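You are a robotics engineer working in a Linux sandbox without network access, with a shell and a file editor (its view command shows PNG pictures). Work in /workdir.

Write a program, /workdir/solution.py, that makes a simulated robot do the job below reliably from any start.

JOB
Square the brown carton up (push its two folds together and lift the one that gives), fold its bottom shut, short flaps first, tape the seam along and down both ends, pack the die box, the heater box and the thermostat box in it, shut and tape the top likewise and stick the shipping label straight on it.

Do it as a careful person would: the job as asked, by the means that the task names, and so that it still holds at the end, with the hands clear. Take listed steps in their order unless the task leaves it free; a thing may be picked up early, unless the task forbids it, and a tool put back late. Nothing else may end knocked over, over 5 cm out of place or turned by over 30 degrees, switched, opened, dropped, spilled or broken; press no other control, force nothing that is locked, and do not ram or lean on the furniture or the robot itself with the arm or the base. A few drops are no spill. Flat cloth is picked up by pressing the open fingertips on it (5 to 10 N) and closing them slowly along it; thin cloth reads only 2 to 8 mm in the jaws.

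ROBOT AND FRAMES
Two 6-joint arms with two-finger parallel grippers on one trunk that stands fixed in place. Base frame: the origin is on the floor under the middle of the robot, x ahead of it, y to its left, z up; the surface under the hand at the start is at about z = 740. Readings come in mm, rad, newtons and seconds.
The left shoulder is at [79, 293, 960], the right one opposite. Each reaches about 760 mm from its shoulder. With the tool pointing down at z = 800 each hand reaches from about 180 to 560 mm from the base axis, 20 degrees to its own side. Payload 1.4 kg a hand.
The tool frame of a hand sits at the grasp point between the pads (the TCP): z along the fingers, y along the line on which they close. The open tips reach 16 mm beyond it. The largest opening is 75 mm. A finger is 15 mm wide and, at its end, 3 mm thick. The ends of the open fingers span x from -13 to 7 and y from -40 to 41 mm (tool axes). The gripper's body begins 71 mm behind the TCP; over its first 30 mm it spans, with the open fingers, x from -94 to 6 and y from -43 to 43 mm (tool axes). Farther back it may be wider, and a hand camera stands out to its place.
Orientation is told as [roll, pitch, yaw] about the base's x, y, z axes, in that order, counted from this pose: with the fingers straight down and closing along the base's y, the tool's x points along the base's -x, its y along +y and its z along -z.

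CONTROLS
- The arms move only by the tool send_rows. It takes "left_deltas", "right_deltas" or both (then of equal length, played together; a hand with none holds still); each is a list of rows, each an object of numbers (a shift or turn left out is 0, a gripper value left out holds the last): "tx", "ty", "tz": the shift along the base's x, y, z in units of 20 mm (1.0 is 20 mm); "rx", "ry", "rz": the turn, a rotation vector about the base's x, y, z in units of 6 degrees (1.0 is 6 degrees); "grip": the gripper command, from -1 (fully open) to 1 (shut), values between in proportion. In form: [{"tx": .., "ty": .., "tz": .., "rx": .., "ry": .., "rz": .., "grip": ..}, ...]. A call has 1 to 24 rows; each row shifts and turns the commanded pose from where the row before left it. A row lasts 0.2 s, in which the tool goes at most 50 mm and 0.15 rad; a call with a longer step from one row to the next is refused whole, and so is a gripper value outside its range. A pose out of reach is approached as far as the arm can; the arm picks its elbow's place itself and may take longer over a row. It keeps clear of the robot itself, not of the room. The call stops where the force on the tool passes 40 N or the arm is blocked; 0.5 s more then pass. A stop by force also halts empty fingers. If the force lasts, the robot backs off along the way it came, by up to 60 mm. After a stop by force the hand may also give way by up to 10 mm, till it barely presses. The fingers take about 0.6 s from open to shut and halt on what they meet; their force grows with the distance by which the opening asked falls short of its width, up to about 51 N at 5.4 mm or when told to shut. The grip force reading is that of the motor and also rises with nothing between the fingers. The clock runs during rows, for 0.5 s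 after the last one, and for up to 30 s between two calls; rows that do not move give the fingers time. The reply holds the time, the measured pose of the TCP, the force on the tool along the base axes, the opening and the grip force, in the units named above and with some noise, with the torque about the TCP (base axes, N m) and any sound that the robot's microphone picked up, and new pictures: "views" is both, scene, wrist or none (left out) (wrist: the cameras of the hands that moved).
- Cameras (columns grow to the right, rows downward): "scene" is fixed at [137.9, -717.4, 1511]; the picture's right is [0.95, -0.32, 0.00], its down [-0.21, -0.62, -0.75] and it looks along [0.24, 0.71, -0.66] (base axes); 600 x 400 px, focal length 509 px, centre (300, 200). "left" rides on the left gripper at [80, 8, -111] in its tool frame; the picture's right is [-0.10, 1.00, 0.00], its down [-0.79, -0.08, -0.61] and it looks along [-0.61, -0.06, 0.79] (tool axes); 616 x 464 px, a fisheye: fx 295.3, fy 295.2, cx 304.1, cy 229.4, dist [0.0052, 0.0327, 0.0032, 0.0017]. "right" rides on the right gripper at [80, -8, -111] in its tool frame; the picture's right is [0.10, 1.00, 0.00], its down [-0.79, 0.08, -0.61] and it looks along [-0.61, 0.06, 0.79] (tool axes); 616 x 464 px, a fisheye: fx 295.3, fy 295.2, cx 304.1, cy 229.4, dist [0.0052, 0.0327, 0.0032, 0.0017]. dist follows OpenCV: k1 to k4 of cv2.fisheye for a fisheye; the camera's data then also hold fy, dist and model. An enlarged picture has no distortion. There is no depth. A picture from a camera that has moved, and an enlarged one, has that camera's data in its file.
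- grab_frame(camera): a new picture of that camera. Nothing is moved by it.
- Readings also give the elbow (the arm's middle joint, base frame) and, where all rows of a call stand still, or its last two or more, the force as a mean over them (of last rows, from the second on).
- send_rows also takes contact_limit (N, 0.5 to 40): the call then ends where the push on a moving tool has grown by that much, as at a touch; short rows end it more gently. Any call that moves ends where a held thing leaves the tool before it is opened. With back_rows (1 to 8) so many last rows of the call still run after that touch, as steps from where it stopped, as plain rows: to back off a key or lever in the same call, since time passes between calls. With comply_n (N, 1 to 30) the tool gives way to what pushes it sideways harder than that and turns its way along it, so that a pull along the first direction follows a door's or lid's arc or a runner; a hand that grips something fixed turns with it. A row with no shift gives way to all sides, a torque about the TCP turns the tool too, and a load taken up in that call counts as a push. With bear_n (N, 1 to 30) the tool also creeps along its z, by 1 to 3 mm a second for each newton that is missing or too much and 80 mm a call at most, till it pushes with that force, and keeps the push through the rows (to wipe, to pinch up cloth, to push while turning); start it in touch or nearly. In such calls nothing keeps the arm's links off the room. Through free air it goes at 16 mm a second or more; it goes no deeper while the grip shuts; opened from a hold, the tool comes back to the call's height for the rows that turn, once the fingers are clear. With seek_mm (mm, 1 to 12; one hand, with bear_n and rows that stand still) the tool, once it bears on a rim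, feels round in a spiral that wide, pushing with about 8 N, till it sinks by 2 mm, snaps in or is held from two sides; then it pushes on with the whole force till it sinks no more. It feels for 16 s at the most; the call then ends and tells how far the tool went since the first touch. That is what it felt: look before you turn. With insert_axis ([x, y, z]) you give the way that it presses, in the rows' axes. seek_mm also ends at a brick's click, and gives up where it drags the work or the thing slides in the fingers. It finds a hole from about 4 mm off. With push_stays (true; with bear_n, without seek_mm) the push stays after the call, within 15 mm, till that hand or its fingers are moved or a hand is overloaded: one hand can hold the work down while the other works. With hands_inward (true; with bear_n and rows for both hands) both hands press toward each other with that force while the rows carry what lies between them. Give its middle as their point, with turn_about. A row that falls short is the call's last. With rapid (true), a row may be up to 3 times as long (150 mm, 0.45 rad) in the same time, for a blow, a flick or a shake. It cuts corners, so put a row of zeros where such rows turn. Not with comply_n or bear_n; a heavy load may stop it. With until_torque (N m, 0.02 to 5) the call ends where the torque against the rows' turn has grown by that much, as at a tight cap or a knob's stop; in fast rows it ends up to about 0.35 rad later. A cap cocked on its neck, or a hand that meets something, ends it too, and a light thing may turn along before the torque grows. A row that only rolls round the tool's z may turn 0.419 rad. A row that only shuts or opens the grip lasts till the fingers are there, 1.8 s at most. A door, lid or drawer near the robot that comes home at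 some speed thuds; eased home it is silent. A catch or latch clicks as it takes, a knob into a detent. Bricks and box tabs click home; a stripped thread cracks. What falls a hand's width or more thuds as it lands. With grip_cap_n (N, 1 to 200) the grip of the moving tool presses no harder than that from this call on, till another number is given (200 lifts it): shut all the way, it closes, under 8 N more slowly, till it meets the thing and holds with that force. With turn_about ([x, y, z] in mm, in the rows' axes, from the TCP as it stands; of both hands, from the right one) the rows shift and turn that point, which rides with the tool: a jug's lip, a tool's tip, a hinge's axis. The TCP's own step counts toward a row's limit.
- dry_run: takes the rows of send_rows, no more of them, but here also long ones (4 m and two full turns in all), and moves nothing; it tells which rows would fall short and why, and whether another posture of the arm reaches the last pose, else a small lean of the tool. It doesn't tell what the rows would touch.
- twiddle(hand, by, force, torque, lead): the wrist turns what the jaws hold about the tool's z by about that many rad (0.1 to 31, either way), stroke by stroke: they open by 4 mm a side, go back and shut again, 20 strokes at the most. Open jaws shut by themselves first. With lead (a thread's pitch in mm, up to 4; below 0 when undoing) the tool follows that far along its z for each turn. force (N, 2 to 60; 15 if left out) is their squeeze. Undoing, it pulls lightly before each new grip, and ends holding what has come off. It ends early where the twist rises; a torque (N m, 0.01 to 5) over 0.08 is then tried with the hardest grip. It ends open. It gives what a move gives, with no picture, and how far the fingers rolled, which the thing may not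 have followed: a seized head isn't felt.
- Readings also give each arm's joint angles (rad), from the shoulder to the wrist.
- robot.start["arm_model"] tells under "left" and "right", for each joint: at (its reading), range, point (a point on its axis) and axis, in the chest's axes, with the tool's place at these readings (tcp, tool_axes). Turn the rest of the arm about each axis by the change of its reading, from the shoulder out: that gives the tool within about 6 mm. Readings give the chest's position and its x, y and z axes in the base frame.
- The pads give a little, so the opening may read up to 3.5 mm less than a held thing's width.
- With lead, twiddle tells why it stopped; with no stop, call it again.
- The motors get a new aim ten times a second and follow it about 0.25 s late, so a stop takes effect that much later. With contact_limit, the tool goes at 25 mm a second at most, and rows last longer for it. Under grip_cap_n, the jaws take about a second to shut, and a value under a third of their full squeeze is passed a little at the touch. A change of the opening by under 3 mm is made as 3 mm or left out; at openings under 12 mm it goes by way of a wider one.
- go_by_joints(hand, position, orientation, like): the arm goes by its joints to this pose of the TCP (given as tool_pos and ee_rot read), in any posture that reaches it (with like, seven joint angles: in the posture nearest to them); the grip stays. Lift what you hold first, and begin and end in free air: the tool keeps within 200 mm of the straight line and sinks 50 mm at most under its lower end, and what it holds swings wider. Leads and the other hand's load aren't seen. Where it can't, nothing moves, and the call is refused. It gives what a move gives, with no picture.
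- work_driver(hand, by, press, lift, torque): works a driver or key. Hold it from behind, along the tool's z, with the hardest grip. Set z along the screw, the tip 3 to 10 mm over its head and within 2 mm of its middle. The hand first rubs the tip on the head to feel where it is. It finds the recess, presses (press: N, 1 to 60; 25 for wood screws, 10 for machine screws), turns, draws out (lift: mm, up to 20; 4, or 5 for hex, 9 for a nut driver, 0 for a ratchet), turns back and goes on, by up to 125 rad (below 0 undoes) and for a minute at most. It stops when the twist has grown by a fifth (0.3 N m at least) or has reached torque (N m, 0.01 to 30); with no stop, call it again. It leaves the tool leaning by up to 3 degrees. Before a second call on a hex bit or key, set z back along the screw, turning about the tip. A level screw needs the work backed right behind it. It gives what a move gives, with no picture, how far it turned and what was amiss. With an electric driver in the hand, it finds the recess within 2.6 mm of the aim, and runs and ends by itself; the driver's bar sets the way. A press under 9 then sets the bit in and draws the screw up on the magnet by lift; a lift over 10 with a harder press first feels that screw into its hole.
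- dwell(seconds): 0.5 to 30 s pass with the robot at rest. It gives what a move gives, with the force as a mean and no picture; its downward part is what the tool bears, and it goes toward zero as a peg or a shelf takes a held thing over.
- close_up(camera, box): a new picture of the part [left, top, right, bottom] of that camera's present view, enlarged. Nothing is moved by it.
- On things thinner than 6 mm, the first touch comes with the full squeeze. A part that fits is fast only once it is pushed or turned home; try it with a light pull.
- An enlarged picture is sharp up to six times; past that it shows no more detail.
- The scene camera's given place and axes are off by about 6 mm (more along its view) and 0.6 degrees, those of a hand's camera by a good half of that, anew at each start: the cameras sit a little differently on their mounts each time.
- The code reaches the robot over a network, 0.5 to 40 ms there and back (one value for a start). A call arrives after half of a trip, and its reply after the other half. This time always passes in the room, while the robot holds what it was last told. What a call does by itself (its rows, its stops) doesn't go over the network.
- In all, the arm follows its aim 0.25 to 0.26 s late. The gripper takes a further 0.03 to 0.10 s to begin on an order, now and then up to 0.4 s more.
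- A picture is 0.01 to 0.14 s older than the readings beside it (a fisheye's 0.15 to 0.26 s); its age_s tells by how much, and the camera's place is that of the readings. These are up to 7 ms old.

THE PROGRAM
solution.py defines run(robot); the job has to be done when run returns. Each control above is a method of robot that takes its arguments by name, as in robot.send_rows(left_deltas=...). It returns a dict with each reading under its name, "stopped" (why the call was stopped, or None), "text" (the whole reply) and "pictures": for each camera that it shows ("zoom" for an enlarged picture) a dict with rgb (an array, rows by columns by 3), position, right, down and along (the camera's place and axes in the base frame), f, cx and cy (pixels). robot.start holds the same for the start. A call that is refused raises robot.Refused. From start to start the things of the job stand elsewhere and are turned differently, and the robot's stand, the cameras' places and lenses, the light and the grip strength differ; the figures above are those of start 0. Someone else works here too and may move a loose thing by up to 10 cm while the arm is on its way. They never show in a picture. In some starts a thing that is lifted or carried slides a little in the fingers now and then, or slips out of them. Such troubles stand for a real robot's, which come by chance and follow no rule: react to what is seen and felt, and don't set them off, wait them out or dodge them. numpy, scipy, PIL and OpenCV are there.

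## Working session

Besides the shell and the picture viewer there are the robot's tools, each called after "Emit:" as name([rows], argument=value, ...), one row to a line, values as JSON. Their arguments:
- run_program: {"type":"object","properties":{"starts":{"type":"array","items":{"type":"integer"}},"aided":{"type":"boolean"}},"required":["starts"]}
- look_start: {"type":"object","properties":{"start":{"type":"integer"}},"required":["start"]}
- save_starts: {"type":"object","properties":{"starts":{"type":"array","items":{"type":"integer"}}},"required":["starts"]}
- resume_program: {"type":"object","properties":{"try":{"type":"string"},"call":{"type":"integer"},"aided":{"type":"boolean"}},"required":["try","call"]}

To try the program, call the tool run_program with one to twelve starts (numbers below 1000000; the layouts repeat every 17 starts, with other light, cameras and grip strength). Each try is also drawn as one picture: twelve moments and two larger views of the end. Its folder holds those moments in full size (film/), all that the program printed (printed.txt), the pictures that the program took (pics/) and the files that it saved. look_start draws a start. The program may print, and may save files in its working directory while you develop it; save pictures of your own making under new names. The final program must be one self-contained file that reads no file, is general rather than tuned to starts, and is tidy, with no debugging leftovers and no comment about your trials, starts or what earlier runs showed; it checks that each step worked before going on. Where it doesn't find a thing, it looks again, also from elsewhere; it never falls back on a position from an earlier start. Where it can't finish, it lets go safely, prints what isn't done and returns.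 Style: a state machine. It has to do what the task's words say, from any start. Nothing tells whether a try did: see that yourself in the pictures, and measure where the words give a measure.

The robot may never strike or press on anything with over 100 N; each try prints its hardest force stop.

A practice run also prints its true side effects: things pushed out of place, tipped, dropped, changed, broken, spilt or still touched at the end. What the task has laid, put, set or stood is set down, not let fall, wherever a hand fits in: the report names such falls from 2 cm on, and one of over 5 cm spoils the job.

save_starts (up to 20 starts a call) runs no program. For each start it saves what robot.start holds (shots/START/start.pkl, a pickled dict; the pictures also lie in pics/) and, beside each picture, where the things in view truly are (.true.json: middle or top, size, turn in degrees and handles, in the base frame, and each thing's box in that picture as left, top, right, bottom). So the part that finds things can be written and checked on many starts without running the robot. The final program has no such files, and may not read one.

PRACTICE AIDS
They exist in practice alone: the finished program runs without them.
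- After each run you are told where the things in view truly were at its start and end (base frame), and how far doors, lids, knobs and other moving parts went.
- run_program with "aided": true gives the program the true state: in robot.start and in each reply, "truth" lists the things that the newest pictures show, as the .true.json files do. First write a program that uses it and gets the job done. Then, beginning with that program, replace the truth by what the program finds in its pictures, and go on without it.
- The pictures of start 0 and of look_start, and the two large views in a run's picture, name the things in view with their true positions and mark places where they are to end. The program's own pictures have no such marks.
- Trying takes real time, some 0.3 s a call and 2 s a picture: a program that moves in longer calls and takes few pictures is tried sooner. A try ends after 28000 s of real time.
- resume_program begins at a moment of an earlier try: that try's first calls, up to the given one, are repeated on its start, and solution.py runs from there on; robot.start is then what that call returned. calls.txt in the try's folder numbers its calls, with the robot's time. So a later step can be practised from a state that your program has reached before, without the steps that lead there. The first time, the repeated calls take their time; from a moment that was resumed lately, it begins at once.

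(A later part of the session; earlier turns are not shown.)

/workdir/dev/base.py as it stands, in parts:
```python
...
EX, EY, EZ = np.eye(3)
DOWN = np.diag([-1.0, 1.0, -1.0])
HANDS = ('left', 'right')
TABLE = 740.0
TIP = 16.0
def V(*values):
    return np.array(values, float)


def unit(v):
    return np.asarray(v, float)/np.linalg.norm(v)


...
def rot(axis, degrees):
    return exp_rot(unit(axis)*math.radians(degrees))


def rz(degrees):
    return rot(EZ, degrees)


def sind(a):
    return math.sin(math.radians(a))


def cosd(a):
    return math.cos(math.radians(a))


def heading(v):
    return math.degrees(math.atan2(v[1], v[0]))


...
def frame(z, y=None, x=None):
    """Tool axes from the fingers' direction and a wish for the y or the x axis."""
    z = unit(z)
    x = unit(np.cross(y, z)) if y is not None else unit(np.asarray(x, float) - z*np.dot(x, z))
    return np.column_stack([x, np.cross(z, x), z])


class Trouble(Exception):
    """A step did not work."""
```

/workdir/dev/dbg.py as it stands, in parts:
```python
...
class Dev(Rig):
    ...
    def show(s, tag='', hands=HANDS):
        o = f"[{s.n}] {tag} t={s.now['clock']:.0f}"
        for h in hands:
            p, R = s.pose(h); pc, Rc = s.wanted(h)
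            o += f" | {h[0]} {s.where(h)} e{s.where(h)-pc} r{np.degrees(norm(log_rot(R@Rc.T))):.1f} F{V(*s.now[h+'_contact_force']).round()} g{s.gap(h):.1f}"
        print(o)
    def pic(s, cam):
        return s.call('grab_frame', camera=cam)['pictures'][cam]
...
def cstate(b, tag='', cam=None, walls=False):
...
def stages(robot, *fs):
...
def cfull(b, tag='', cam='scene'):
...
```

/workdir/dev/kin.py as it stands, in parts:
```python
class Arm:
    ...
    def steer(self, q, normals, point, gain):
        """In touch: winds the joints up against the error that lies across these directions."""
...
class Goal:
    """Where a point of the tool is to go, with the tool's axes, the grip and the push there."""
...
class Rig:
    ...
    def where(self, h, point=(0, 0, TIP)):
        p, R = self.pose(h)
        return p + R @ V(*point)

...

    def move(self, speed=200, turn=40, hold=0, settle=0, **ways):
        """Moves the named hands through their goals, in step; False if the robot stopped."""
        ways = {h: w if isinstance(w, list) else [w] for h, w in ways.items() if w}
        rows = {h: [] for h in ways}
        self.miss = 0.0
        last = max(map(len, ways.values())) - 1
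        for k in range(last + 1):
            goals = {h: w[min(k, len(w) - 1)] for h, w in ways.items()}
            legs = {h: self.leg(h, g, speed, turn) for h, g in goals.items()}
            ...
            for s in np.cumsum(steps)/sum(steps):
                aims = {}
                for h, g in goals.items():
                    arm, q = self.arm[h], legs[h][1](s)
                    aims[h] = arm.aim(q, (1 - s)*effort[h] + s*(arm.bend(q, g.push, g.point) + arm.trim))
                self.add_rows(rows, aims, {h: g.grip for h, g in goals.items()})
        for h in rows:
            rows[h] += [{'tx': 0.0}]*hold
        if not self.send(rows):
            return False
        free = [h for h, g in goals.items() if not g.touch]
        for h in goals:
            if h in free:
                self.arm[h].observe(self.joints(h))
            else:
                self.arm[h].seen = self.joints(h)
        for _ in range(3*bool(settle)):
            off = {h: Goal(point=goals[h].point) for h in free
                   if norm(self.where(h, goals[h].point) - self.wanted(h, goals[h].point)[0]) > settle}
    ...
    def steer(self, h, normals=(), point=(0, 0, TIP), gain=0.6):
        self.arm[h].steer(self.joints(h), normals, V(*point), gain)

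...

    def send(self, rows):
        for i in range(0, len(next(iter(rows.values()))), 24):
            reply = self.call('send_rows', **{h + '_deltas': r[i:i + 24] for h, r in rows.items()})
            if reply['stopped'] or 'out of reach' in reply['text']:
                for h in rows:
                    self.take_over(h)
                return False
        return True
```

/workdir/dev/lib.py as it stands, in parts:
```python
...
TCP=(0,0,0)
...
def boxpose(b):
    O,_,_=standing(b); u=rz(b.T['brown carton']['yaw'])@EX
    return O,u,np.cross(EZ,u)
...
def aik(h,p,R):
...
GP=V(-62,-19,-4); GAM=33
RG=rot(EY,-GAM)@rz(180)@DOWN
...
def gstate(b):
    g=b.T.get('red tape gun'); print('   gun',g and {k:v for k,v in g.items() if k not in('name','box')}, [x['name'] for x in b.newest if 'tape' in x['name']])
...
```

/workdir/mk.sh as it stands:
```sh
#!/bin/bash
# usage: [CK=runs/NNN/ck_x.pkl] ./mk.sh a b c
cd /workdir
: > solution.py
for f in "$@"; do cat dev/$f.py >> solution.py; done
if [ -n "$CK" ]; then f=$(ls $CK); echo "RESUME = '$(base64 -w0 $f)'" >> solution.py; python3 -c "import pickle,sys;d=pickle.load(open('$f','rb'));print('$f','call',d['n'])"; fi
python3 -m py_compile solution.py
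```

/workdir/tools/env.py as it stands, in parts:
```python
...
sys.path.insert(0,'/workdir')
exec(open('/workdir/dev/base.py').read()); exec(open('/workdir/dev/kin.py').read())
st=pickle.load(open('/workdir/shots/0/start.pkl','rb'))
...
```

```bash
cd /workdir
cat >> dev/lib.py <<'EOF'
def tipR(n,side,lat,pitch,twist):
    w=side*np.cross(EZ,n)
    z=unit(-EZ+math.tan(math.radians(lat))*n+math.tan(math.radians(pitch))*w)
    return frame(z,y=np.cross(EZ,w))@rz(twist)
def lean(h,spots,side,lats=(30,38,46)):
    best=None
    for lat in lats:
        for pitch in range(-10,55,10):
            for twist in (0,-25,25):
                m=min(aik(h,P-TIP*tipR(n,side,lat,pitch,twist)[:,2],tipR(n,side,lat,pitch,twist))[1] for P,n in spots)
                sc=min(m,28)-0.1*(lat-30)-0.05*abs(pitch-10)-0.08*abs(twist)
                if best is None or sc>best[0]: best=(sc,m,(side,lat,pitch,twist))
    print('lean',h,round(best[1]),best[2])
    return best[2]
class Clamp:
    def __init__(s,b,half,path):
        s.b=b; s.half=half
        s.L=lean('left',[(M-half*rz(a)@EX,rz(a)@EX) for M,a in path],1)
        s.R=lean('right',[(M+half*rz(a)@EX,-rz(a)@EX) for M,a in path],-1)
    def goals(s,M,a,out=0,F=None,spin=0):
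        n=rz(a)@EX; Q=rot(n,spin)
        return (Goal(M-(s.half+out)*n,Q@tipR(n,*s.L),1,push=None if F is None else F*n),
                Goal(M+(s.half+out)*n,Q@tipR(-n,*s.R),1,push=None if F is None else -F*n))
    def go(s,steps,**kw):
        ps=[s.goals(*x) for x in steps]
        ok=s.b.move(left=[p[0] for p in ps],right=[p[1] for p in ps],**kw)
        if not ok: raise Trouble('stop')
def turn(b,O,a0,O1,a1,half,F=6,dz=20,lift=6):
    path=[(O+s*(O1-O)+dz*EZ,a0+s*(a1-a0)) for s in np.linspace(0,1,7)]
    c=Clamp(b,half,path+[(M+70*EZ,a) for M,a in (path[0],path[-1])])
    M=path[0][0]; c.go([(M+70*EZ,a0,25),(M,a0,18)],settle=3)
    c.go([(M,a0,0,2),(M,a0,0,F)],speed=40); b.show('squeezed')
    c.go([(M+lift*EZ,a,0,F) for M,a in path],speed=70,turn=30); b.show('carried')
    M=path[-1][0]; c.go([(M,a1,0,F),(M,a1,0,0),(M,a1,20),(M+70*EZ,a1,25)],speed=80); cstate(b,f'want {O1} {a1}',cam='scene',walls=True)
EOF
cat > dev/e27.py <<'EOF'
def up(b,S): pass
def gundown(b,S):
    b.move(left=Goal(b.where('left')+60*EZ),speed=80); b.move(left=Goal(V(330,100,1000),rot(EY,-30)@DOWN))
    c,y0=S['gun0']; G=rz(58); P=c+G@GP; R=G@RG
    q,m=aik('right',P+150*EZ,R); print(m,np.degrees(q),np.degrees(b.arm['right'].q))
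    b.move(right=Goal(q=q,point=TCP),turn=30,speed=150)
    b.move(right=Goal(P+15*EZ,R,point=TCP),speed=100,settle=3); b.move(right=Goal(P-2*EZ,R,point=TCP,push=0*EZ),speed=40); b.show('down',['right'])
    b.arm['right'].load=None
    b.move(right=Goal(grip=-0.4,point=TCP,push=0*EZ),hold=3); b.move(right=Goal(P-70*R[:,2],point=TCP)); b.pic('scene'); gstate(b)
    b.move(right=[Goal(P+150*EZ,rz(-60)@DOWN,point=TCP),Goal(V(400,-330,980),rot(EY,-20)@DOWN,1)],turn=60)
def swung(b,S):
    b.pic('scene'); O,u,v=boxpose(b)
    turn(b,O,heading(u),V(400,-140,O[2]),-135,104)
    O,u,v=boxpose(b)
    turn(b,O,heading(v),V(400,-140,O[2]),heading(v)-50,74)
    O,u,v=boxpose(b)
    turn(b,O,heading(v),V(400,-140,O[2]),-135,74)
    O,u,v=boxpose(b)
    turn(b,O,heading(-u),V(340,-140,O[2]),-90,104)
def over(b,S):
    O,u,v=boxpose(b); u=u if u[1]<0 else -u; v=np.cross(EZ,u); a=heading(u); O=O*V(1,1,0)+TABLE*EZ
    def arc(pivot,P,back):
        return [(pivot+rot(u,-th)@(P-pivot)-back*th/90*v*0-3*EZ*(20<th<80),a) for th in range(0,91,10)]
    P=O-45*v+88*EZ; piv=O+74*v; path=arc(piv,P,0); print([p[0] for p in path])
    c=Clamp(b,104,path)
    c.go([(P+100*EZ,a,30),(P,a,18)],settle=3); c.go([(P,a,0,2),(P,a,0,7)],speed=40); b.show('squeezed')
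    for k in (3,6,9):
        c.go([(M,a,0,7) for M,a in path[k-2:k+1]],speed=60); b.show('roll'); cfull(b)
    P=path[-1][0]; P1=P-290*v
    c.go([(P+8*EZ,a,0,7),(P1+8*EZ,a,0,7),(P1,a,0,7)],speed=80); b.show('back'); cfull(b)
    piv=piv-290*v+174*v; path=arc(piv,P1,0)
    for k in (3,6,9):
        c.go([(M,a,0,7) for M,a in path[k-2:k+1]],speed=60); b.show('roll'); cfull(b)
    P=path[-1][0]; c.go([(P,a,0,0),(P,a,20),(P+110*EZ,a,40)],speed=80); cfull(b)
def run(robot): stages(robot,up,gundown,swung,over)
EOF
CK=runs/049*/ck_up.pkl ./mk.sh base kin cam dbg lib e27
```

```text
runs/049_start7/ck_up.pkl call 345
```

Emit:
resume_program(try="049_start7", call=345, aided=true)

```text
start 7: the program crashed; ended at 487 s after 57 calls; force stops 0; side effects: sc carton right is still touched; sc carton left is still touched; sc carton right top is still touched; picture: runs/051_start7/film.png
truly, at the start (base frame, mm): brown carton middle [395.0, -84.0, 742.0], turned -103.0 degrees; die box middle [309.0, 111.0, 760.0], turned -2.0 degrees; brown carton inside top [351.0, -74.0, 813.0], turned -103.0 degrees; heater box middle [246.0, 216.0, 758.0], turned -96.0 degrees; thermostat box middle [367.0, 236.0, 759.0], turned -125.0 degrees; shipping label middle [493.0, 194.0, 815.0], turned -114.0 degrees; label feeder middle [517.0, 184.0, 777.0], turned -114.0 degrees; brown carton left bottom flap middle [321.0, -36.0, 748.0], turned to 0.0 degrees (shut 90.0, open 0.0); brown carton front bottom flap middle [310.0, -65.0, 742.0], turned to 0.0 degrees (shut 90.0, open 0.0); brown carton left wall middle [401.0, -55.0, 748.0], turned to 2.0 degrees (shut 90.0, open 0.0); brown carton back bottom flap middle [280.0, -201.0, 751.0], turned to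 0.0 degrees (shut 90.0, open 0.0); brown carton back wall middle [364.0, -220.0, 751.0], turned to 178.0 degrees (shut 90.0, open 0.0); brown carton left top flap middle [482.0, -73.0, 748.0], turned to 0.0 degrees (shut 90.0, open 0.0); brown carton front top flap middle [479.0, -103.0, 742.0], turned to 0.0 degrees (shut 90.0, open 0.0); brown carton back top flap middle [448.0, -239.0, 751.0], turned to 0.0 degrees (shut 90.0, open 0.0); leaflet middle [675.0, -159.0, 873.0], turned -77.0 degrees
truly, at the end (base frame, mm): brown carton middle [282.0, -133.0, 753.0], turned 92.0 degrees; die box middle [309.0, 111.0, 760.0], turned -2.0 degrees; thermostat box middle [367.0, 236.0, 759.0], turned -125.0 degrees; shipping label middle [493.0, 194.0, 815.0], turned -114.0 degrees; brown carton right wall middle [278.0, -32.0, 830.0], turned to 87.2 degrees (shut 90.0, open 0.0); brown carton left wall middle [285.0, -235.0, 820.0], turned to 87.2 degrees (shut 90.0, open 0.0); brown carton left top flap middle [202.0, -238.0, 819.0], turned to -0.0 degrees (shut 90.0, open 0.0); brown carton right top flap middle [195.0, -35.0, 829.0], turned to -0.2 degrees (shut 90.0, open 0.0); brown carton right bottom flap middle [326.0, -66.0, 830.0], turned to 89.9 degrees (shut 90.0, open 0.0); brown carton back wall middle [280.0, -134.0, 897.0], turned to 92.8 degrees (shut 90.0, open 0.0); brown carton back top flap middle [194.0, -137.0, 895.0], turned to 0.5 degrees (shut 90.0, open 0.0); brown carton back bottom flap middle [331.0, -131.0, 862.0], turned to 90.2 degrees (shut 90.0, open 0.0); brown carton front bottom flap middle [332.0, -133.0, 789.0], turned to 90.2 degrees (shut 90.0, open 0.0); brown carton front top flap middle [196.0, -136.0, 753.0], turned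 to 1.1 degrees (shut 90.0, open 0.0); red tape gun middle [392.0, -495.0, 769.0], turned 62.0 degrees; label feeder middle [517.0, 184.0, 777.0], turned -114.0 degrees
truly, parts that move: brown carton left bottom flap turns from 90 (shut) to 0 (open) degrees: 0 at the start, 0 to 90 on the way, 89.9 at the end; brown carton front bottom flap turns from 90 (shut) to 0 (open) degrees: 0 at the start, 0 to 90.3 on the way, 90.2 at the end; brown carton left wall turns from 90 (shut) to 0 (open) degrees: 2 at the start, 2 to 87.2 on the way, 87.2 at the end; brown carton back bottom flap turns from 90 (shut) to 0 (open) degrees: 0 at the start, 0 to 90.3 on the way, 90.2 at the end; brown carton back wall turns from 90 (shut) to 0 (open) degrees: 178 at the start, 92.8 to 178 on the way, 92.8 at the end; brown carton left top flap turns from 90 (shut) to 0 (open) degrees: 0 at the start, 0 to 0 on the way, -0 at the end; brown carton front top flap turns from 90 (shut) to 0 (open) degrees: 0 at the start, 0 to 1.6 on the way, 1.1 at the end; brown carton back top flap turns from 90 (shut) to 0 (open) degrees: 0 at the start, 0 to 1.9 on the way, 0.5 at the end
ray([ 405.9, -139.1,  884.7]), array([ 431.7, -139.6,  884.1]), array([ 457. , -140. ,  878.9]), array([ 481. , -140.4,  872.5]), array([ 503. , -140.8,  859. ])]
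lean left 39 (1, 30, 20, 0)
lean right 33 (-1, 30, 10, 0)
[395] squeezed t=475 | l [303.3 -39.7 838.7] e[ 5.4 -6.5 10.7] r1.9 F[-3. 11.  1.] g0.0 | r [ 292.1 -242.5  826.5] e[-2.1 -1.3 -1.5] r0.6 F[ 1. -8.  0.] g0.0
[396] roll t=477 | l [358.7 -39.8 884.7] e[ 1.  -5.5 12. ] r2.1 F[-3.  8. -1.] g0.0 | r [ 350.3 -242.3  871. ] e[-3.8 -0.1 -1.7] r1.2 F[-3. -6. -0.] g0.0
[397]  bc[474,-141,855]y92t67 fb[461,-144,916]=90 kb[395,-141,945]=90 kt[308,-139,833]=0 kw[342,-141,913]=93 lb[430,-208,924]=90 lt[378,-241,805]=-0 lw[411,-243,880]=87 rb[423,-76,930]=90 rt[372,-38,812]=0 rw[405,-40,888]=87
[398] roll t=480 | l [435.8 -41.6 902.3] e[ 2.3 -6.  18.3] r2.7 F[-3.  8. -1.] g0.0 | r [ 428.1 -243.   886.4] e[-1.7  0.6  2.3] r0.3 F[-4. -6. -0.] g0.0
[399]  bc[529,-140,822]y92t41 fb[544,-143,882]=90 kb[497,-141,936]=90 kt[370,-142,874]=0 kw[435,-143,930]=93 lb[521,-208,901]=90 lt[423,-242,816]=-0 lw[486,-243,870]=87 rb[515,-76,912]=90 rt[417,-38,828]=0 rw[479,-40,882]=87
[400] roll t=483 | l [501.3 -44.8 884.1] e[-3.4 -8.  25.1] r2.8 F[-6. 10.  1.] g0.0 | r [ 494.8 -244.2  862.3] e[-6.4  0.6  3.3] r1.3 F[-5. -7.  1.] g0.0
[401]  bc[521,-133,756]y91t8 fb[572,-137,791]=90 kb[574,-140,863]=90 kt[438,-148,900]=0 kw[524,-146,899]=93 lb[571,-204,816]=90 lt[443,-243,816]=-0 lw[525,-241,814]=87 rb[568,-73,837]=90 rt[438,-41,843]=0 rw[520,-39,841]=87
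[402] TEXT ["right hand out of reach, approached as far as the arm can: row 18 (row 18: the arm would meet the robot's body; short by 15.0 mm and 0.0 rad)"]
Traceback (most recent call last):
  File "solution.py", line 601, in run
    def run(robot): stages(robot,up,gundown,swung,over)
                    ~~~~~~^^^^^^^^^^^^^^^^^^^^^^^^^^^^^
  File "solution.py", line 401, in stages
    f(b, S); checkpoint(b, f.__name__, S)
    ~^^^^^^
  File "solution.py", line 596, in over
    c.go([(P+8*EZ,a,0,7),(P1+8*EZ,a,0,7),(P1,a,0,7)],speed=80); b.show('back'); cfull(b)
    ~~~~^^^^^^^^^^^^^^^^^^^^^^^^^^^^^^^^^^^^^^^^^^^^^^^^^^^^^^
  File "solution.py", line 559, in go
    if not ok: raise Trouble('stop')
               ^^^^^^^^^^^^^^^^^^^^^
<run_path>.Trouble: stop
```

```bash
cd /workdir; head -34 runs/051_start7/printed.txt | cut -c1-220
```

```text
5.007268483272478 [-57.   47.2  65.2  83.   60.4  61. ] [  7.2  30.6  27.2  79.8  44.2 -41. ]
[352] down t=395 | r [ 374.7 -556.2  754.1] e[0.8 0.1 4.6] r0.4 F[-1.  0.  0.] g21.8
   gun {'centre': [392.0, -495.0, 769.0], 'size': [307.0, 125.0, 58.0], 'yaw': 62.0, 'tilt': 0, 'foot_top_z': [740.0, 798.0], 'handles': [[363.0, -586.0, 769.0]]} ['red tape gun']
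== CK gundown call 357
lean left 23 (1, 46, 40, 25)
lean right 15 (-1, 30, 50, -25)
[363] squeezed t=414 | l [310.5 -68.  888.5] e[-0.3 -0.5  7.5] r0.6 F[-8.  7.  1.] g0.0 | r [ 500.5 -158.6  872.9] e[ 1.3 -3.1 -8.1] r1.2 F[ 9. -4. -1.] g0.0
[365] carried t=420 | l [480.1 -64.5 889.9] e[6.6 2.  2.9] r4.9 F[-2.  5. -0.] g0.0 | r [ 330.7 -208.8  885.7] e[ 4.2  4.7 -1.3] r0.9 F[-4. -6. -1.] g0.0
[367] want [ 400. -140.  861.] -135 C[359.0, -86.0, 861.0] yaw-136.0 tilt90 kw=93 lw=87 rw=87
lean left 28 (1, 30, 10, 0)
lean right 28 (-1, 30, 40, 0)
[372] squeezed t=433 | l [358.1 -88.6 891.2] e[ 3.  -2.8 10.2] r1.2 F[-5.  6. -0.] g0.0 | r [ 455.2 -193.3  878.6] e[-2.7 -1.  -2.4] r0.9 F[ 7. -7.  1.] g0.0
[373] carried t=436 | l [407.2 -71.6 896.4] e[-0.5 -5.2  9.4] r1.8 F[-3.  8. -2.] g0.0 | r [ 388.8 -212.9  886.1] e[-3.5  0.7 -0.9] r0.7 F[ 2. -6. -2.] g0.0
[375] want [ 400. -140.  861.] -96.0 C[409.0, -71.0, 861.0] yaw175.0 tilt90 kw=93 lw=87 rw=87
lean left 35 (1, 30, 40, 0)
lean right 31 (-1, 30, 10, 0)
[380] squeezed t=446 | l [408.3 -74.3 891.3] e[ 2.3 -6.5 10.3] r1.6 F[-2.  8. -0.] g0.0 | r [ 392.7 -215.2  880.2] e[-0.4  0.  -0.8] r0.4 F[ 2. -7.  1.] g0.0
[381] carried t=450 | l [451.4 -93.3 896. ] e[-0.9 -5.7  9. ] r2.0 F[ 0.  5. -1.] g0.0 | r [ 349.1 -192.3  887.3] e[1.4 0.  0.3] r0.9 F[-1. -5. -1.] g0.0
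[383] want [ 400. -140.  861.] -135 C[450.0, -91.0, 861.0] yaw136.0 tilt90 kw=93 lw=87 rw=87
lean left 44 (1, 30, 10, 25)
lean right 23 (-1, 30, 40, -25)
[388] squeezed t=462 | l [323.9 -68.7 887.5] e[0.7 0.  6.5] r0.7 F[-8.  7.  1.] g0.0 | r [ 472.3 -213.1  881.7] e[-0.5  0.1  0.7] r1.1 F[ 8. -5.  0.] g0.0
[389] carried t=465 | l [343.5 -35.5 889.6] e[3.5 0.5 2.6] r1.5 F[-3.  8. -1.] g0.0 | r [ 339.5 -243.1  889.8] e[-0.6  1.   2.9] r0.9 F[ 2. -7. -0.] g0.0
[391] want [ 340. -140.  861.] -90 C[413.0, -142.0, 861.0] yaw89.0 tilt90 kw=93 lw=87 rw=87
== CK swung call 391
[array([ 296. , -137.2,  828. ]), array([ 313.1, -137.5,  847.3]), array([ 333.3, -137.9,  863.4]), array([ 355.9, -138.3,  872.7]), array([ 380.4, -138.7,  880.9]), array([ 405.9, -139.1,  884.7]), array([ 431.7, -139.6
lean left 39 (1, 30, 20, 0)
lean right 33 (-1, 30, 10, 0)
[395] squeezed t=475 | l [303.3 -39.7 838.7] e[ 5.4 -6.5 10.7] r1.9 F[-3. 11.  1.] g0.0 | r [ 292.1 -242.5  826.5] e[-2.1 -1.3 -1.5] r0.6 F[ 1. -8.  0.] g0.0
[396] roll t=477 | l [358.7 -39.8 884.7] e[ 1.  -5.5 12. ] r2.1 F[-3.  8. -1.] g0.0 | r [ 350.3 -242.3  871. ] e[-3.8 -0.1 -1.7] r1.2 F[-3. -6. -0.] g0.0
[397]  bc[474,-141,855]y92t67 fb[461,-144,916]=90 kb[395,-141,945]=90 kt[308,-139,833]=0 kw[342,-141,913]=93 lb[430,-208,924]=90 lt[378,-241,805]=-0 lw[411,-243,880]=87 rb[423,-76,930]=90 rt[372,-38,812]=0 rw[405,-40,888
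[398] roll t=480 | l [435.8 -41.6 902.3] e[ 2.3 -6.  18.3] r2.7 F[-3.  8. -1.] g0.0 | r [ 428.1 -243.   886.4] e[-1.7  0.6  2.3] r0.3 F[-4. -6. -0.] g0.0
[399]  bc[529,-140,822]y92t41 fb[544,-143,882]=90 kb[497,-141,936]=90 kt[370,-142,874]=0 kw[435,-143,930]=93 lb[521,-208,901]=90 lt[423,-242,816]=-0 lw[486,-243,870]=87 rb[515,-76,912]=90 rt[417,-38,828]=0 rw[479,-40,882
[400] roll t=483 | l [501.3 -44.8 884.1] e[-3.4 -8.  25.1] r2.8 F[-6. 10.  1.] g0.0 | r [ 494.8 -244.2  862.3] e[-6.4  0.6  3.3] r1.3 F[-5. -7.  1.] g0.0
```

View /workdir/runs/051_start7/film.png

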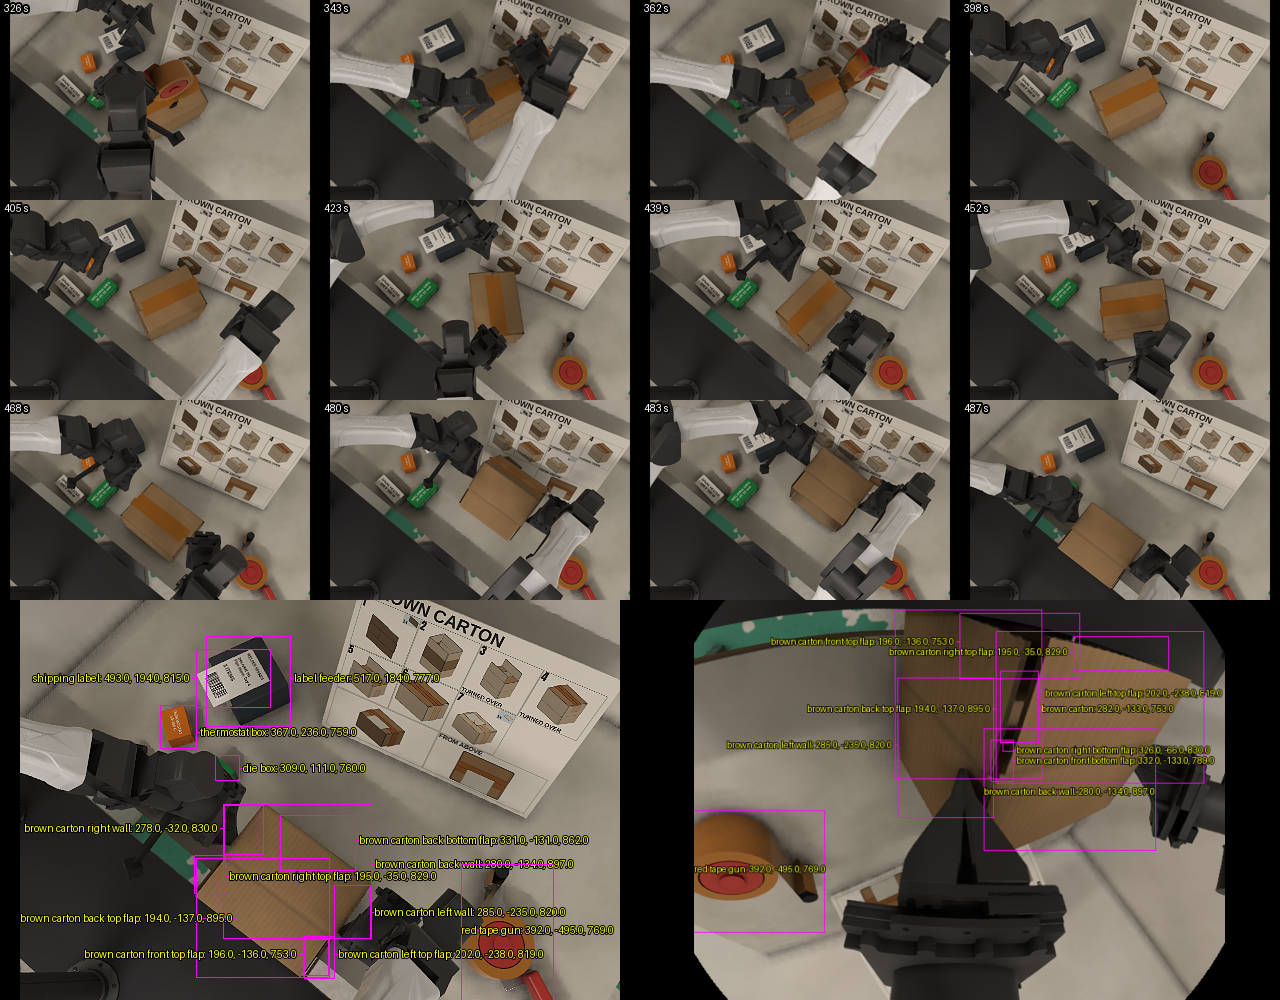

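```bash
cd /workdir
cat > dev/e28.py <<'EOF'
def swung(b,S): pass
def over(b,S):
    O,u,v=boxpose(b); u=u if u[1]<0 else -u; v=np.cross(EZ,u); a=heading(u); O=O*V(1,1,0)+TABLE*EZ
    piv=V(360,-140,TABLE)
    def arc(P0,rel,free):
        path=[]
        for th in range(0,91,10):
            P=piv+rot(u,-th)@rel; k=max(0,1-th/free)
            path.append((P+k*(P0-piv-rel)-4*EZ*(25<th<85),a))
        return path
    P=O-45*v+90*EZ; p1=arc(P,-119*v+90*EZ,30); P1=p1[-1][0]-130*v; p2=arc(P1,-84*v+119*EZ,25)
    c=Clamp(b,106,p1+p2); F=6
    def st():
        for h in HANDS: b.steer(h,[u])
    c.go([(P+100*EZ,a,30),(P,a,18)],settle=3); c.go([(P,a,0,0),(P,a,-2,2),(P,a,-2,F)],speed=40); b.show('squeezed')
    for k in (3,6,9):
        c.go([(M,a,-2,F) for M,a in p1[k-2:k+1]],speed=60); b.show('roll'); cstate(b,cam='scene',walls=True); st()
    c.go([(P1,a,-2,F)],speed=80); b.show('back'); st()
    for k in (3,6,9):
        c.go([(M,a,-2,F) for M,a in p2[k-2:k+1]],speed=60); b.show('roll'); cstate(b,cam='scene',walls=True); st()
    P=p2[-1][0]; c.go([(P,a,0,0),(P,a,20),(P+130*EZ,a,50)],speed=80); cfull(b)
def placed(b,S):
    O,u,v=boxpose(b); u=u if u[1]<0 else -u
    turn(b,O,heading(u),V(365,-110,O[2]),-140,106,dz=10)
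    b.move(right=Goal(V(330,-380,980),rot(EY,-10)@DOWN),left=Goal(V(330,150,980),rot(EY,-10)@DOWN)); cfull(b)
def run(robot): stages(robot,swung,over,placed)
EOF
CK=runs/051*/ck_swung.pkl ./mk.sh base kin cam dbg lib e28
```

```text
runs/051_start7/ck_swung.pkl call 391
```

Emit:
resume_program(try="051_start7", call=391, aided=true)

```text
start 7: the program ran to its end; ended at 512 s after 28 calls; force stops 0; side effects: none; picture: runs/052_start7/film.png
truly, at the start (base frame, mm): brown carton middle [395.0, -84.0, 742.0], turned -103.0 degrees; die box middle [309.0, 111.0, 760.0], turned -2.0 degrees; brown carton inside top [351.0, -74.0, 813.0], turned -103.0 degrees; heater box middle [246.0, 216.0, 758.0], turned -96.0 degrees; thermostat box middle [367.0, 236.0, 759.0], turned -125.0 degrees; shipping label middle [493.0, 194.0, 815.0], turned -114.0 degrees; label feeder middle [517.0, 184.0, 777.0], turned -114.0 degrees; brown carton left bottom flap middle [321.0, -36.0, 748.0], turned to 0.0 degrees (shut 90.0, open 0.0); brown carton front bottom flap middle [310.0, -65.0, 742.0], turned to 0.0 degrees (shut 90.0, open 0.0); brown carton left wall middle [401.0, -55.0, 748.0], turned to 2.0 degrees (shut 90.0, open 0.0); brown carton back bottom flap middle [280.0, -201.0, 751.0], turned to 0.0 degrees (shut 90.0, open 0.0); brown carton back wall middle [364.0, -220.0, 751.0], turned to 178.0 degrees (shut 90.0, open 0.0); brown carton left top flap middle [482.0, -73.0, 748.0], turned to 0.0 degrees (shut 90.0, open 0.0); brown carton front top flap middle [479.0, -103.0, 742.0], turned to 0.0 degrees (shut 90.0, open 0.0); brown carton back top flap middle [448.0, -239.0, 751.0], turned to 0.0 degrees (shut 90.0, open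 0.0); leaflet middle [675.0, -159.0, 873.0], turned -77.0 degrees
truly, at the end (base frame, mm): brown carton middle [361.0, -111.0, 742.0], turned 41.0 degrees; die box middle [309.0, 111.0, 760.0], turned -2.0 degrees; brown carton inside top [391.0, -145.0, 813.0], turned 41.0 degrees; heater box middle [246.0, 216.0, 758.0], turned -96.0 degrees; thermostat box middle [367.0, 236.0, 759.0], turned -125.0 degrees; shipping label middle [493.0, 194.0, 815.0], turned -114.0 degrees; brown carton back top flap middle [310.0, -42.0, 885.0], turned to 0.7 degrees (shut 90.0, open 0.0); brown carton right top flap middle [386.0, 20.0, 813.0], turned to 0.0 degrees (shut 90.0, open 0.0); red tape gun middle [392.0, -495.0, 769.0], turned 62.0 degrees; brown carton left bottom flap middle [345.0, -188.0, 812.0], turned to 89.9 degrees (shut 90.0, open 0.0); brown carton left wall middle [287.0, -176.0, 814.0], turned to 87.2 degrees (shut 90.0, open 0.0); brown carton back bottom flap middle [400.0, -145.0, 850.0], turned to 90.2 degrees (shut 90.0, open 0.0); brown carton back wall middle [366.0, -107.0, 885.0], turned to 92.8 degrees (shut 90.0, open 0.0); brown carton right wall middle [441.0, -42.0, 814.0], turned to 87.2 degrees (shut 90.0, open 0.0); label feeder middle [517.0, 184.0, 777.0], turned -114.0 degrees; brown carton front bottom flap middle [395.0, -149.0, 777.0], turned to 90.2 degrees (shut 90.0, open 0.0)
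truly, parts that move: brown carton left bottom flap turns from 90 (shut) to 0 (open) degrees: 0 at the start, 0 to 90 on the way, 89.9 at the end; brown carton front bottom flap turns from 90 (shut) to 0 (open) degrees: 0 at the start, 0 to 90.3 on the way, 90.2 at the end; brown carton left wall turns from 90 (shut) to 0 (open) degrees: 2 at the start, 2 to 87.2 on the way, 87.2 at the end; brown carton back bottom flap turns from 90 (shut) to 0 (open) degrees: 0 at the start, 0 to 90.3 on the way, 90.2 at the end; brown carton back wall turns from 90 (shut) to 0 (open) degrees: 178 at the start, 92.8 to 178 on the way, 92.8 at the end; brown carton left top flap turns from 90 (shut) to 0 (open) degrees: 0 at the start, 0 to 0 on the way, 0 at the end; brown carton front top flap turns from 90 (shut) to 0 (open) degrees: 0 at the start, 0 to 6.1 on the way, 0.9 at the end; brown carton back top flap turns from 90 (shut) to 0 (open) degrees: 0 at the start, 0 to 1 on the way, 0.7 at the end
.] e[ 6.1 -3.8  8. ] r1.5 F[-2.  8.  0.] g0.0 | r [ 291.  -240.5  828.9] e[-3.2  0.7 -1.1] r0.7 F[ 1. -7.  1.] g0.0
[396] roll t=478 | l [308.6 -37.5 877. ] e[ 4.8 -2.6  3.6] r1.3 F[-1.  5. -2.] g0.0 | r [ 299.2 -241.2  872.1] e[-0.9  1.7 -1.3] r0.5 F[ 0. -5. -1.] g0.0
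[397]  C[421.0, -141.0, 853.0] yaw92.0 tilt68 kw=93 lw=87 rw=87
[398] roll t=480 | l [381.  -40.6 897. ] e[ 0.8 -4.2 12.9] r2.1 F[-3.  8. -0.] g0.0 | r [ 375.5 -243.3  886.1] e[-1.1  1.   2.1] r0.2 F[-3. -5. -0.] g0.0
[399]  C[474.0, -140.0, 821.0] yaw92.0 tilt42 kw=93 lw=87 rw=87
[400] roll t=483 | l [452.4 -42.3 866. ] e[ 0.6 -4.7  7. ] r1.3 F[-4.  7. -1.] g0.0 | r [ 445.1 -244.   859. ] e[-3.   1.5  0. ] r0.9 F[-3. -5. -0.] g0.0
[401]  C[475.0, -140.0, 749.0] yaw90.0 tilt4 kw=93 lw=87 rw=87
[402] back t=485 | l [322.  -36.3 849.9] e[ 0.1 -1.  -9.1] r1.1 F[ 3.  2. -2.] g0.0 | r [ 316.4 -240.   857.2] e[-1.8  3.3 -1.7] r0.8 F[ 2. -5. -1.] g0.0
[403] roll t=487 | l [347.2 -40.1 887.6] e[-1.3 -4.3  6.6] r1.5 F[-3.  7. -2.] g0.0 | r [ 345.4 -243.4  881.2] e[0.4 0.3 0.1] r0.5 F[-3. -6. -0.] g0.0
[404]  C[344.0, -136.0, 771.0] yaw90.0 tilt16 kw=93 lw=87 rw=87
[405] roll t=490 | l [422.5 -41.2 875.8] e[-0.4 -4.1  7.6] r1.4 F[-2.  7. -1.] g0.0 | r [ 417.3 -243.6  872.5] e[-2.   1.5  4.3] r1.0 F[-3. -4.  0.] g0.0
[406]  C[418.0, -139.0, 761.0] yaw89.0 tilt16 kw=93 lw=87 rw=87
[407] roll t=492 | l [478.3 -42.4 835.3] e[-2.5 -4.3 11.3] r1.4 F[-5.  8.  2.] g0.0 | r [ 479.2 -244.   829.8] e[2.  2.1 5.8] r0.9 F[-4. -5.  2.] g0.0
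[408]  C[498.0, -147.0, 742.0] yaw89.0 tilt0 kw=93 lw=87 rw=87
[410]  bc[498,-147,742]y89t0 fb[548,-148,777]=90 kb[549,-141,850]=90 kt[412,-140,885]=1 kw[498,-141,885]=93 lb[544,-211,812]=90 lt[414,-245,814]=0 lw[497,-246,814]=87 rb[546,-78,815]=90 rt[417,-41,813]=0 rw[499,-42,814]=87
== CK over call 410
lean left 30 (1, 30, 30, 0)
lean right 18 (-1, 30, 10, -25)
[414] squeezed t=501 | l [504.2 -45.1 837.5] e[ 4.4 -7.1 13.5] r2.0 F[-3.  8.  0.] g0.0 | r [ 496.4 -247.8  821.6] e[ 0.3  2.2 -2.4] r0.5 F[ 3. -7. -0.] g0.0
[415] carried t=506 | l [449.  -45.3 837.3] e[ 2.8 -3.5  7.3] r1.6 F[ 0.  6. -0.] g0.0 | r [ 290.3 -174.5  834.3] e[6.4 3.7 4.4] r1.7 F[-1. -4. -1.] g0.0
[417] want [ 365. -110.  814.] -140 C[361.0, -111.0, 742.0] yaw41.0 tilt0 kw=93 lw=87 rw=87
[419]  bc[361,-111,742]y41t0 fb[395,-149,777]=90 ft[305,-46,742]=1 kb[400,-145,850]=90 kt[310,-42,885]=1 kw[366,-107,885]=93 lb[345,-188,812]=90 lw[287,-176,814]=87 rt[386,20,813]=0 rw[441,-42,814]=87
== CK placed call 419
```

```bash
cd /workdir
cat > dev/e29.py <<'EOF'
def over(b,S): pass
def upright(b,S):
    u=-rz(b.T['brown carton']['yaw'])@EX; v=np.cross(EZ,u); a=heading(u); O=V(*b.T['brown carton']['centre']); O[2]=TABLE
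    piv=V(360,-140,TABLE)
    def arc(P0,rel,free):
        path=[]
        for th in range(0,91,10):
            P=piv+rot(u,-th)@rel; k=max(0,1-th/free)
            path.append((P+k*(P0-piv-rel)-4*EZ*(35<th<85),a))
        return path
    P=O-38*v+32*EZ; P1=piv-91*v+32*EZ+20*v; p2=arc(P1,-91*v+32*EZ,30)
    c=Clamp(b,106,[(P,a)]+p2); F=5
    def st():
        for h in HANDS: b.steer(h,[u])
    c.go([(P+150*EZ,a,30),(P,a,18)],settle=3); c.go([(P,a,0,0),(P,a,-2,2),(P,a,-2,F)],speed=40); b.show('squeezed')
    c.go([(P1,a,-2,F)],speed=80); b.show('back'); st()
    for k in (3,6,9):
        c.go([(M,a,-2,F) for M,a in p2[k-2:k+1]],speed=60); b.show('roll'); cstate(b,cam='scene',walls=True); st()
    P=p2[-1][0]; c.go([(P,a,0,0),(P,a,20),(P+130*EZ,a,50)],speed=80); cfull(b)
def placed(b,S):
    O,u,v=boxpose(b); u=u if u[1]<0 else -u
    turn(b,O,heading(u),V(365,-110,O[2]),-140,106,dz=10,F=5)
    b.move(right=Goal(V(330,-380,980),rot(EY,-10)@DOWN),left=Goal(V(330,150,980),rot(EY,-10)@DOWN)); cfull(b)
def run(robot): stages(robot,over,upright,placed)
EOF
CK=runs/052*/ck_over.pkl ./mk.sh base kin cam dbg lib e29
```

```text
runs/052_start7/ck_over.pkl call 410
```

Emit:
resume_program(try="052_start7", call=410, aided=true)

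```text
start 7: the program ran to its end; ended at 528 s after 21 calls; force stops 0; side effects: none; picture: runs/053_start7/film.png
truly, at the start (base frame, mm): brown carton middle [395.0, -84.0, 742.0], turned -103.0 degrees; die box middle [309.0, 111.0, 760.0], turned -2.0 degrees; brown carton inside top [351.0, -74.0, 813.0], turned -103.0 degrees; heater box middle [246.0, 216.0, 758.0], turned -96.0 degrees; thermostat box middle [367.0, 236.0, 759.0], turned -125.0 degrees; shipping label middle [493.0, 194.0, 815.0], turned -114.0 degrees; label feeder middle [517.0, 184.0, 777.0], turned -114.0 degrees; brown carton left bottom flap middle [321.0, -36.0, 748.0], turned to 0.0 degrees (shut 90.0, open 0.0); brown carton front bottom flap middle [310.0, -65.0, 742.0], turned to 0.0 degrees (shut 90.0, open 0.0); brown carton left wall middle [401.0, -55.0, 748.0], turned to 2.0 degrees (shut 90.0, open 0.0); brown carton back bottom flap middle [280.0, -201.0, 751.0], turned to 0.0 degrees (shut 90.0, open 0.0); brown carton back wall middle [364.0, -220.0, 751.0], turned to 178.0 degrees (shut 90.0, open 0.0); brown carton left top flap middle [482.0, -73.0, 748.0], turned to 0.0 degrees (shut 90.0, open 0.0); brown carton front top flap middle [479.0, -103.0, 742.0], turned to 0.0 degrees (shut 90.0, open 0.0); brown carton back top flap middle [448.0, -239.0, 751.0], turned to 0.0 degrees (shut 90.0, open 0.0); leaflet middle [675.0, -159.0, 873.0], turned -77.0 degrees
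truly, at the end (base frame, mm): brown carton middle [315.0, -56.0, 792.0], turned 43.0 degrees; die box middle [309.0, 111.0, 760.0], turned -2.0 degrees; brown carton inside top [363.0, -109.0, 748.0], turned 43.0 degrees; heater box middle [246.0, 216.0, 758.0], turned -96.0 degrees; thermostat box middle [367.0, 236.0, 759.0], turned -125.0 degrees; shipping label middle [493.0, 194.0, 815.0], turned -114.0 degrees; brown carton front top flap middle [315.0, -56.0, 879.0], turned to 0.8 degrees (shut 90.0, open 0.0); brown carton left top flap middle [292.0, -175.0, 875.0], turned to 1.4 degrees (shut 90.0, open 0.0); red tape gun middle [392.0, -495.0, 769.0], turned 62.0 degrees; brown carton right top flap middle [440.0, -38.0, 875.0], turned to 0.8 degrees (shut 90.0, open 0.0); brown carton back top flap middle [417.0, -157.0, 879.0], turned to 0.7 degrees (shut 90.0, open 0.0); brown carton left wall middle [291.0, -176.0, 792.0], turned to 87.2 degrees (shut 90.0, open 0.0); label feeder middle [517.0, 184.0, 777.0], turned -114.0 degrees; brown carton right wall middle [441.0, -37.0, 792.0], turned to 87.2 degrees (shut 90.0, open 0.0); brown carton back wall middle [417.0, -157.0, 792.0], turned to 92.8 degrees (shut 90.0, open 0.0); brown carton left bottom flap middle [316.0, -150.0, 746.0], turned to 89.9 degrees (shut 90.0, open 0.0)
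truly, parts that move: brown carton left bottom flap turns from 90 (shut) to 0 (open) degrees: 0 at the start, 0 to 89.9 on the way, 89.9 at the end; brown carton front bottom flap turns from 90 (shut) to 0 (open) degrees: 0 at the start, 0 to 90.3 on the way, 90.2 at the end; brown carton left wall turns from 90 (shut) to 0 (open) degrees: 2 at the start, 2 to 87.2 on the way, 87.2 at the end; brown carton back bottom flap turns from 90 (shut) to 0 (open) degrees: 0 at the start, 0 to 90.3 on the way, 90.2 at the end; brown carton back wall turns from 90 (shut) to 0 (open) degrees: 178 at the start, 92.8 to 178 on the way, 92.8 at the end; brown carton left top flap turns from 90 (shut) to 0 (open) degrees: 0 at the start, 0 to 5.4 on the way, 1.4 at the end; brown carton front top flap turns from 90 (shut) to 0 (open) degrees: 0 at the start, 0 to 0.9 on the way, 0.8 at the end; brown carton back top flap turns from 90 (shut) to 0 (open) degrees: 0 at the start, 0 to 0.8 on the way, 0.7 at the end
lean left 48 (1, 30, 10, 0)
lean right 32 (-1, 30, 10, 0)
[415] squeezed t=503 | l [467.3 -46.8 782.7] e[ 5.5 -4.4 10.7] r1.3 F[-4.  8.  1.] g0.0 | r [ 457.8 -248.9  767.9] e[-0.4  1.4 -4.1] r0.4 F[ 3. -6. -2.] g0.0
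[416] back t=506 | l [285.9 -35.5 763.8] e[-4.9 -0.7 -8.2] r1.0 F[ 2.  3. -2.] g0.0 | r [ 289.  -239.8  770.6] e[ 1.8  3.  -1.3] r0.4 F[ 2. -4. -1.] g0.0
[417] roll t=508 | l [300.4 -38.8 816.6] e[ 1.4 -3.9  3.4] r0.9 F[-1.  5. -3.] g0.0 | r [ 299.7 -243.2  815.3] e[ 4.4 -0.3  2. ] r0.8 F[ 0. -4. -2.] g0.0
[418]  C[324.0, -142.0, 769.0] yaw87.0 tilt33 kw=93 lw=87 rw=87
[419] roll t=510 | l [347.5 -40.5 842.1] e[ 3.5 -4.8 11.3] r2.0 F[-3.  6.  1.] g0.0 | r [ 339.3 -243.9  831. ] e[-1.1 -0.2  0.2] r0.8 F[-2. -5. -0.] g0.0
[420]  C[345.0, -143.0, 785.0] yaw86.0 tilt61 kw=93 lw=87 rw=87
[421] roll t=512 | l [395.7 -42.7 842.3] e[ 1.9 -6.1 11.3] r2.0 F[-4.  6.  1.] g0.0 | r [ 386.5 -245.2  830.7] e[-3.7 -0.6 -0.2] r0.7 F[-4. -6.  0.] g0.0
[422]  C[367.0, -143.0, 792.0] yaw87.0 tilt90 kw=93 lw=87 rw=87
[424]  bc[368,-143,792]y87t90 ft[368,-143,879]=1 kt[511,-144,879]=1 kw[511,-144,792]=93 lb[435,-209,746]=90 lt[434,-245,875]=0 lw[434,-245,792]=87 rb[444,-77,746]=90 rt[445,-42,875]=1 rw[445,-42,792]=87
== CK upright call 424
lean left 34 (1, 30, 30, 0)
lean right 18 (-1, 30, 0, -25)
[426] squeezed t=519 | l [452.1 -44.2 814.8] e[ 7.1 -6.6 12.8] r1.9 F[-4.  8.  1.] g0.0 | r [ 436.4 -247.2  802.9] e[2.5 2.2 0.9] r1.3 F[ 1. -7.  0.] g0.0
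[427] carried t=522 | l [449.9 -46.7 817.5] e[ 3.7 -4.8  9.5] r1.5 F[-2.  4.  0.] g0.0 | r [ 292.  -177.4  809.3] e[8.2 0.8 1.3] r1.4 F[-0. -4. -0.] g0.0
[429] want [ 365. -110.  792.] -140 C[315.0, -56.0, 792.0] yaw43.0 tilt90 kw=93 lw=87 rw=87
[431]  bc[315,-56,792]y43t90 ft[315,-56,879]=1 kt[417,-157,879]=1 kw[417,-157,792]=93 lb[316,-150,746]=90 lt[292,-175,875]=1 lw[291,-176,792]=87 rt[440,-38,875]=1 rw[441,-37,792]=87
== CK placed call 431
```

```bash
cd /workdir
python3 - <<'EOF'
s=open('/workdir/dev/kin.py').read()
s=s.replace("def move(self, speed=200, turn=40, hold=0, settle=0, **ways):","def move(self, speed=200, turn=40, hold=0, settle=0, cap=None, **ways):")
s=s.replace("if not self.send(rows):\n            return False\n        free","if not self.send(rows, **({'grip_cap_n': cap} if cap else {})):\n            return False\n        free")
s=s.replace("def send(self, rows):","def send(self, rows, **options):").replace("for h, r in rows.items()})\n            if reply['stopped']","for h, r in rows.items()}, **options)\n            if reply['stopped']")
open('/workdir/dev/kin.py','w').write(s)
EOF
cat > dev/e30.py <<'EOF'
def placed(b,S): pass
def gripv(gap): return 1-2*gap/75
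def packed(b,S):
    for name,sg,a,w,tilt in (('die box',1,36,30,9),('thermostat box',-1,-60,34,9),('heater box',-1,-36,-25,0)):
        b.pic('scene'); O,u,v=boxpose(b); u=u if u[0]>0 else -u; f=-np.cross(EZ,u); O[2]=748
        t=b.T[name]; c=V(*t['centre']); L,W,H=t['size']; print(name,t['size'],t['yaw'])
        top=c*V(1,1,0)+(TABLE+H-4)*EZ
        def axes(xh): return frame(-cosd(22)*EZ+sind(22)*xh,x=xh)
        R=max((axes(rz(t['yaw']+k)@EX) for k in (0,180)),key=lambda R:aik('left',top,R)[1])
        b.move(left=Goal(top+90*EZ,R,-1,point=TCP),turn=60); b.move(left=Goal(top+30*EZ,point=TCP),settle=2)
        b.move(left=Goal(top,point=TCP),speed=80); b.show('at',['left'])
        b.move(left=Goal(grip=1,point=TCP,push=0*EZ),hold=5,cap=14); b.show(f"grip {b.now['left_gripper_force']}",['left'])
        b.move(left=Goal(top+60*EZ,point=TCP),speed=100); b.show('lift',['left']); print(b.arm['left'].sag*1e3); b.pic('left'); print(b.T[name]['centre'],b.T[name]['tilt'])
        R0=axes(sg*u); Rt=lambda k:rot(np.cross(f,EZ),k)@R0
        hi=O+sg*28*u+(172+H+15)*EZ
        print([round(aik('left',p,R)[1]) for p,R in ((hi,Rt(25)),(hi,Rt(15)),(hi-100*EZ,Rt(10)),(O+a*u+w*f+H*EZ,Rt(tilt)))])
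        k=next(k for k in range(5,45,5) if aik('left',hi,Rt(k))[1]>8)
        b.move(left=[Goal(V(top[0],top[1],hi[2]-30),point=TCP)]); q=aik('left',hi-100*f+10*EZ,Rt(k))[0]
        b.move(left=[Goal(q=q,point=TCP),Goal(hi,Rt(k),point=TCP)],settle=2,turn=50); b.show('over',['left']); b.pic('left')
        b.move(left=Goal(O+sg*28*u+0.3*w*f+(H+55)*EZ,Rt(max(tilt,6)),point=TCP),speed=100); b.show('in',['left']); cstate(b,cam='scene')
        b.move(left=[Goal(O+a*u+w*f+(H+50)*EZ,Rt(tilt),point=TCP),Goal(O+a*u+w*f+(H+4)*EZ,point=TCP,push=0*EZ)],speed=60); b.show('down',['left']); b.pic('left'); print(b.T[name]['centre'],b.T[name]['tilt'])
        b.move(left=Goal(grip=gripv(W+8),point=TCP,push=0*EZ),hold=3)
        b.move(left=[Goal(O+a*u+w*f+(H+40)*EZ,point=TCP),Goal(O+sg*28*u+0.3*w*f+(H+70)*EZ,Rt(max(tilt,6)),point=TCP),Goal(hi-20*EZ,Rt(k),point=TCP)],speed=120); b.pic('left')
        d=V(*b.T[name]['centre'])-O; print('placed',V(d@u,d@f,d[2]),b.T[name]['tilt']); cstate(b,cam='scene')
        b.move(left=Goal(q=aik('left',V(330,130,980),rot(EY,-10)@DOWN)[0]),turn=60)
def run(robot): stages(robot,placed,packed)
EOF
CK=runs/053*/ck_placed.pkl ./mk.sh base kin cam dbg lib e30
```

```text
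runs/053_start7/ck_placed.pkl call 431
```

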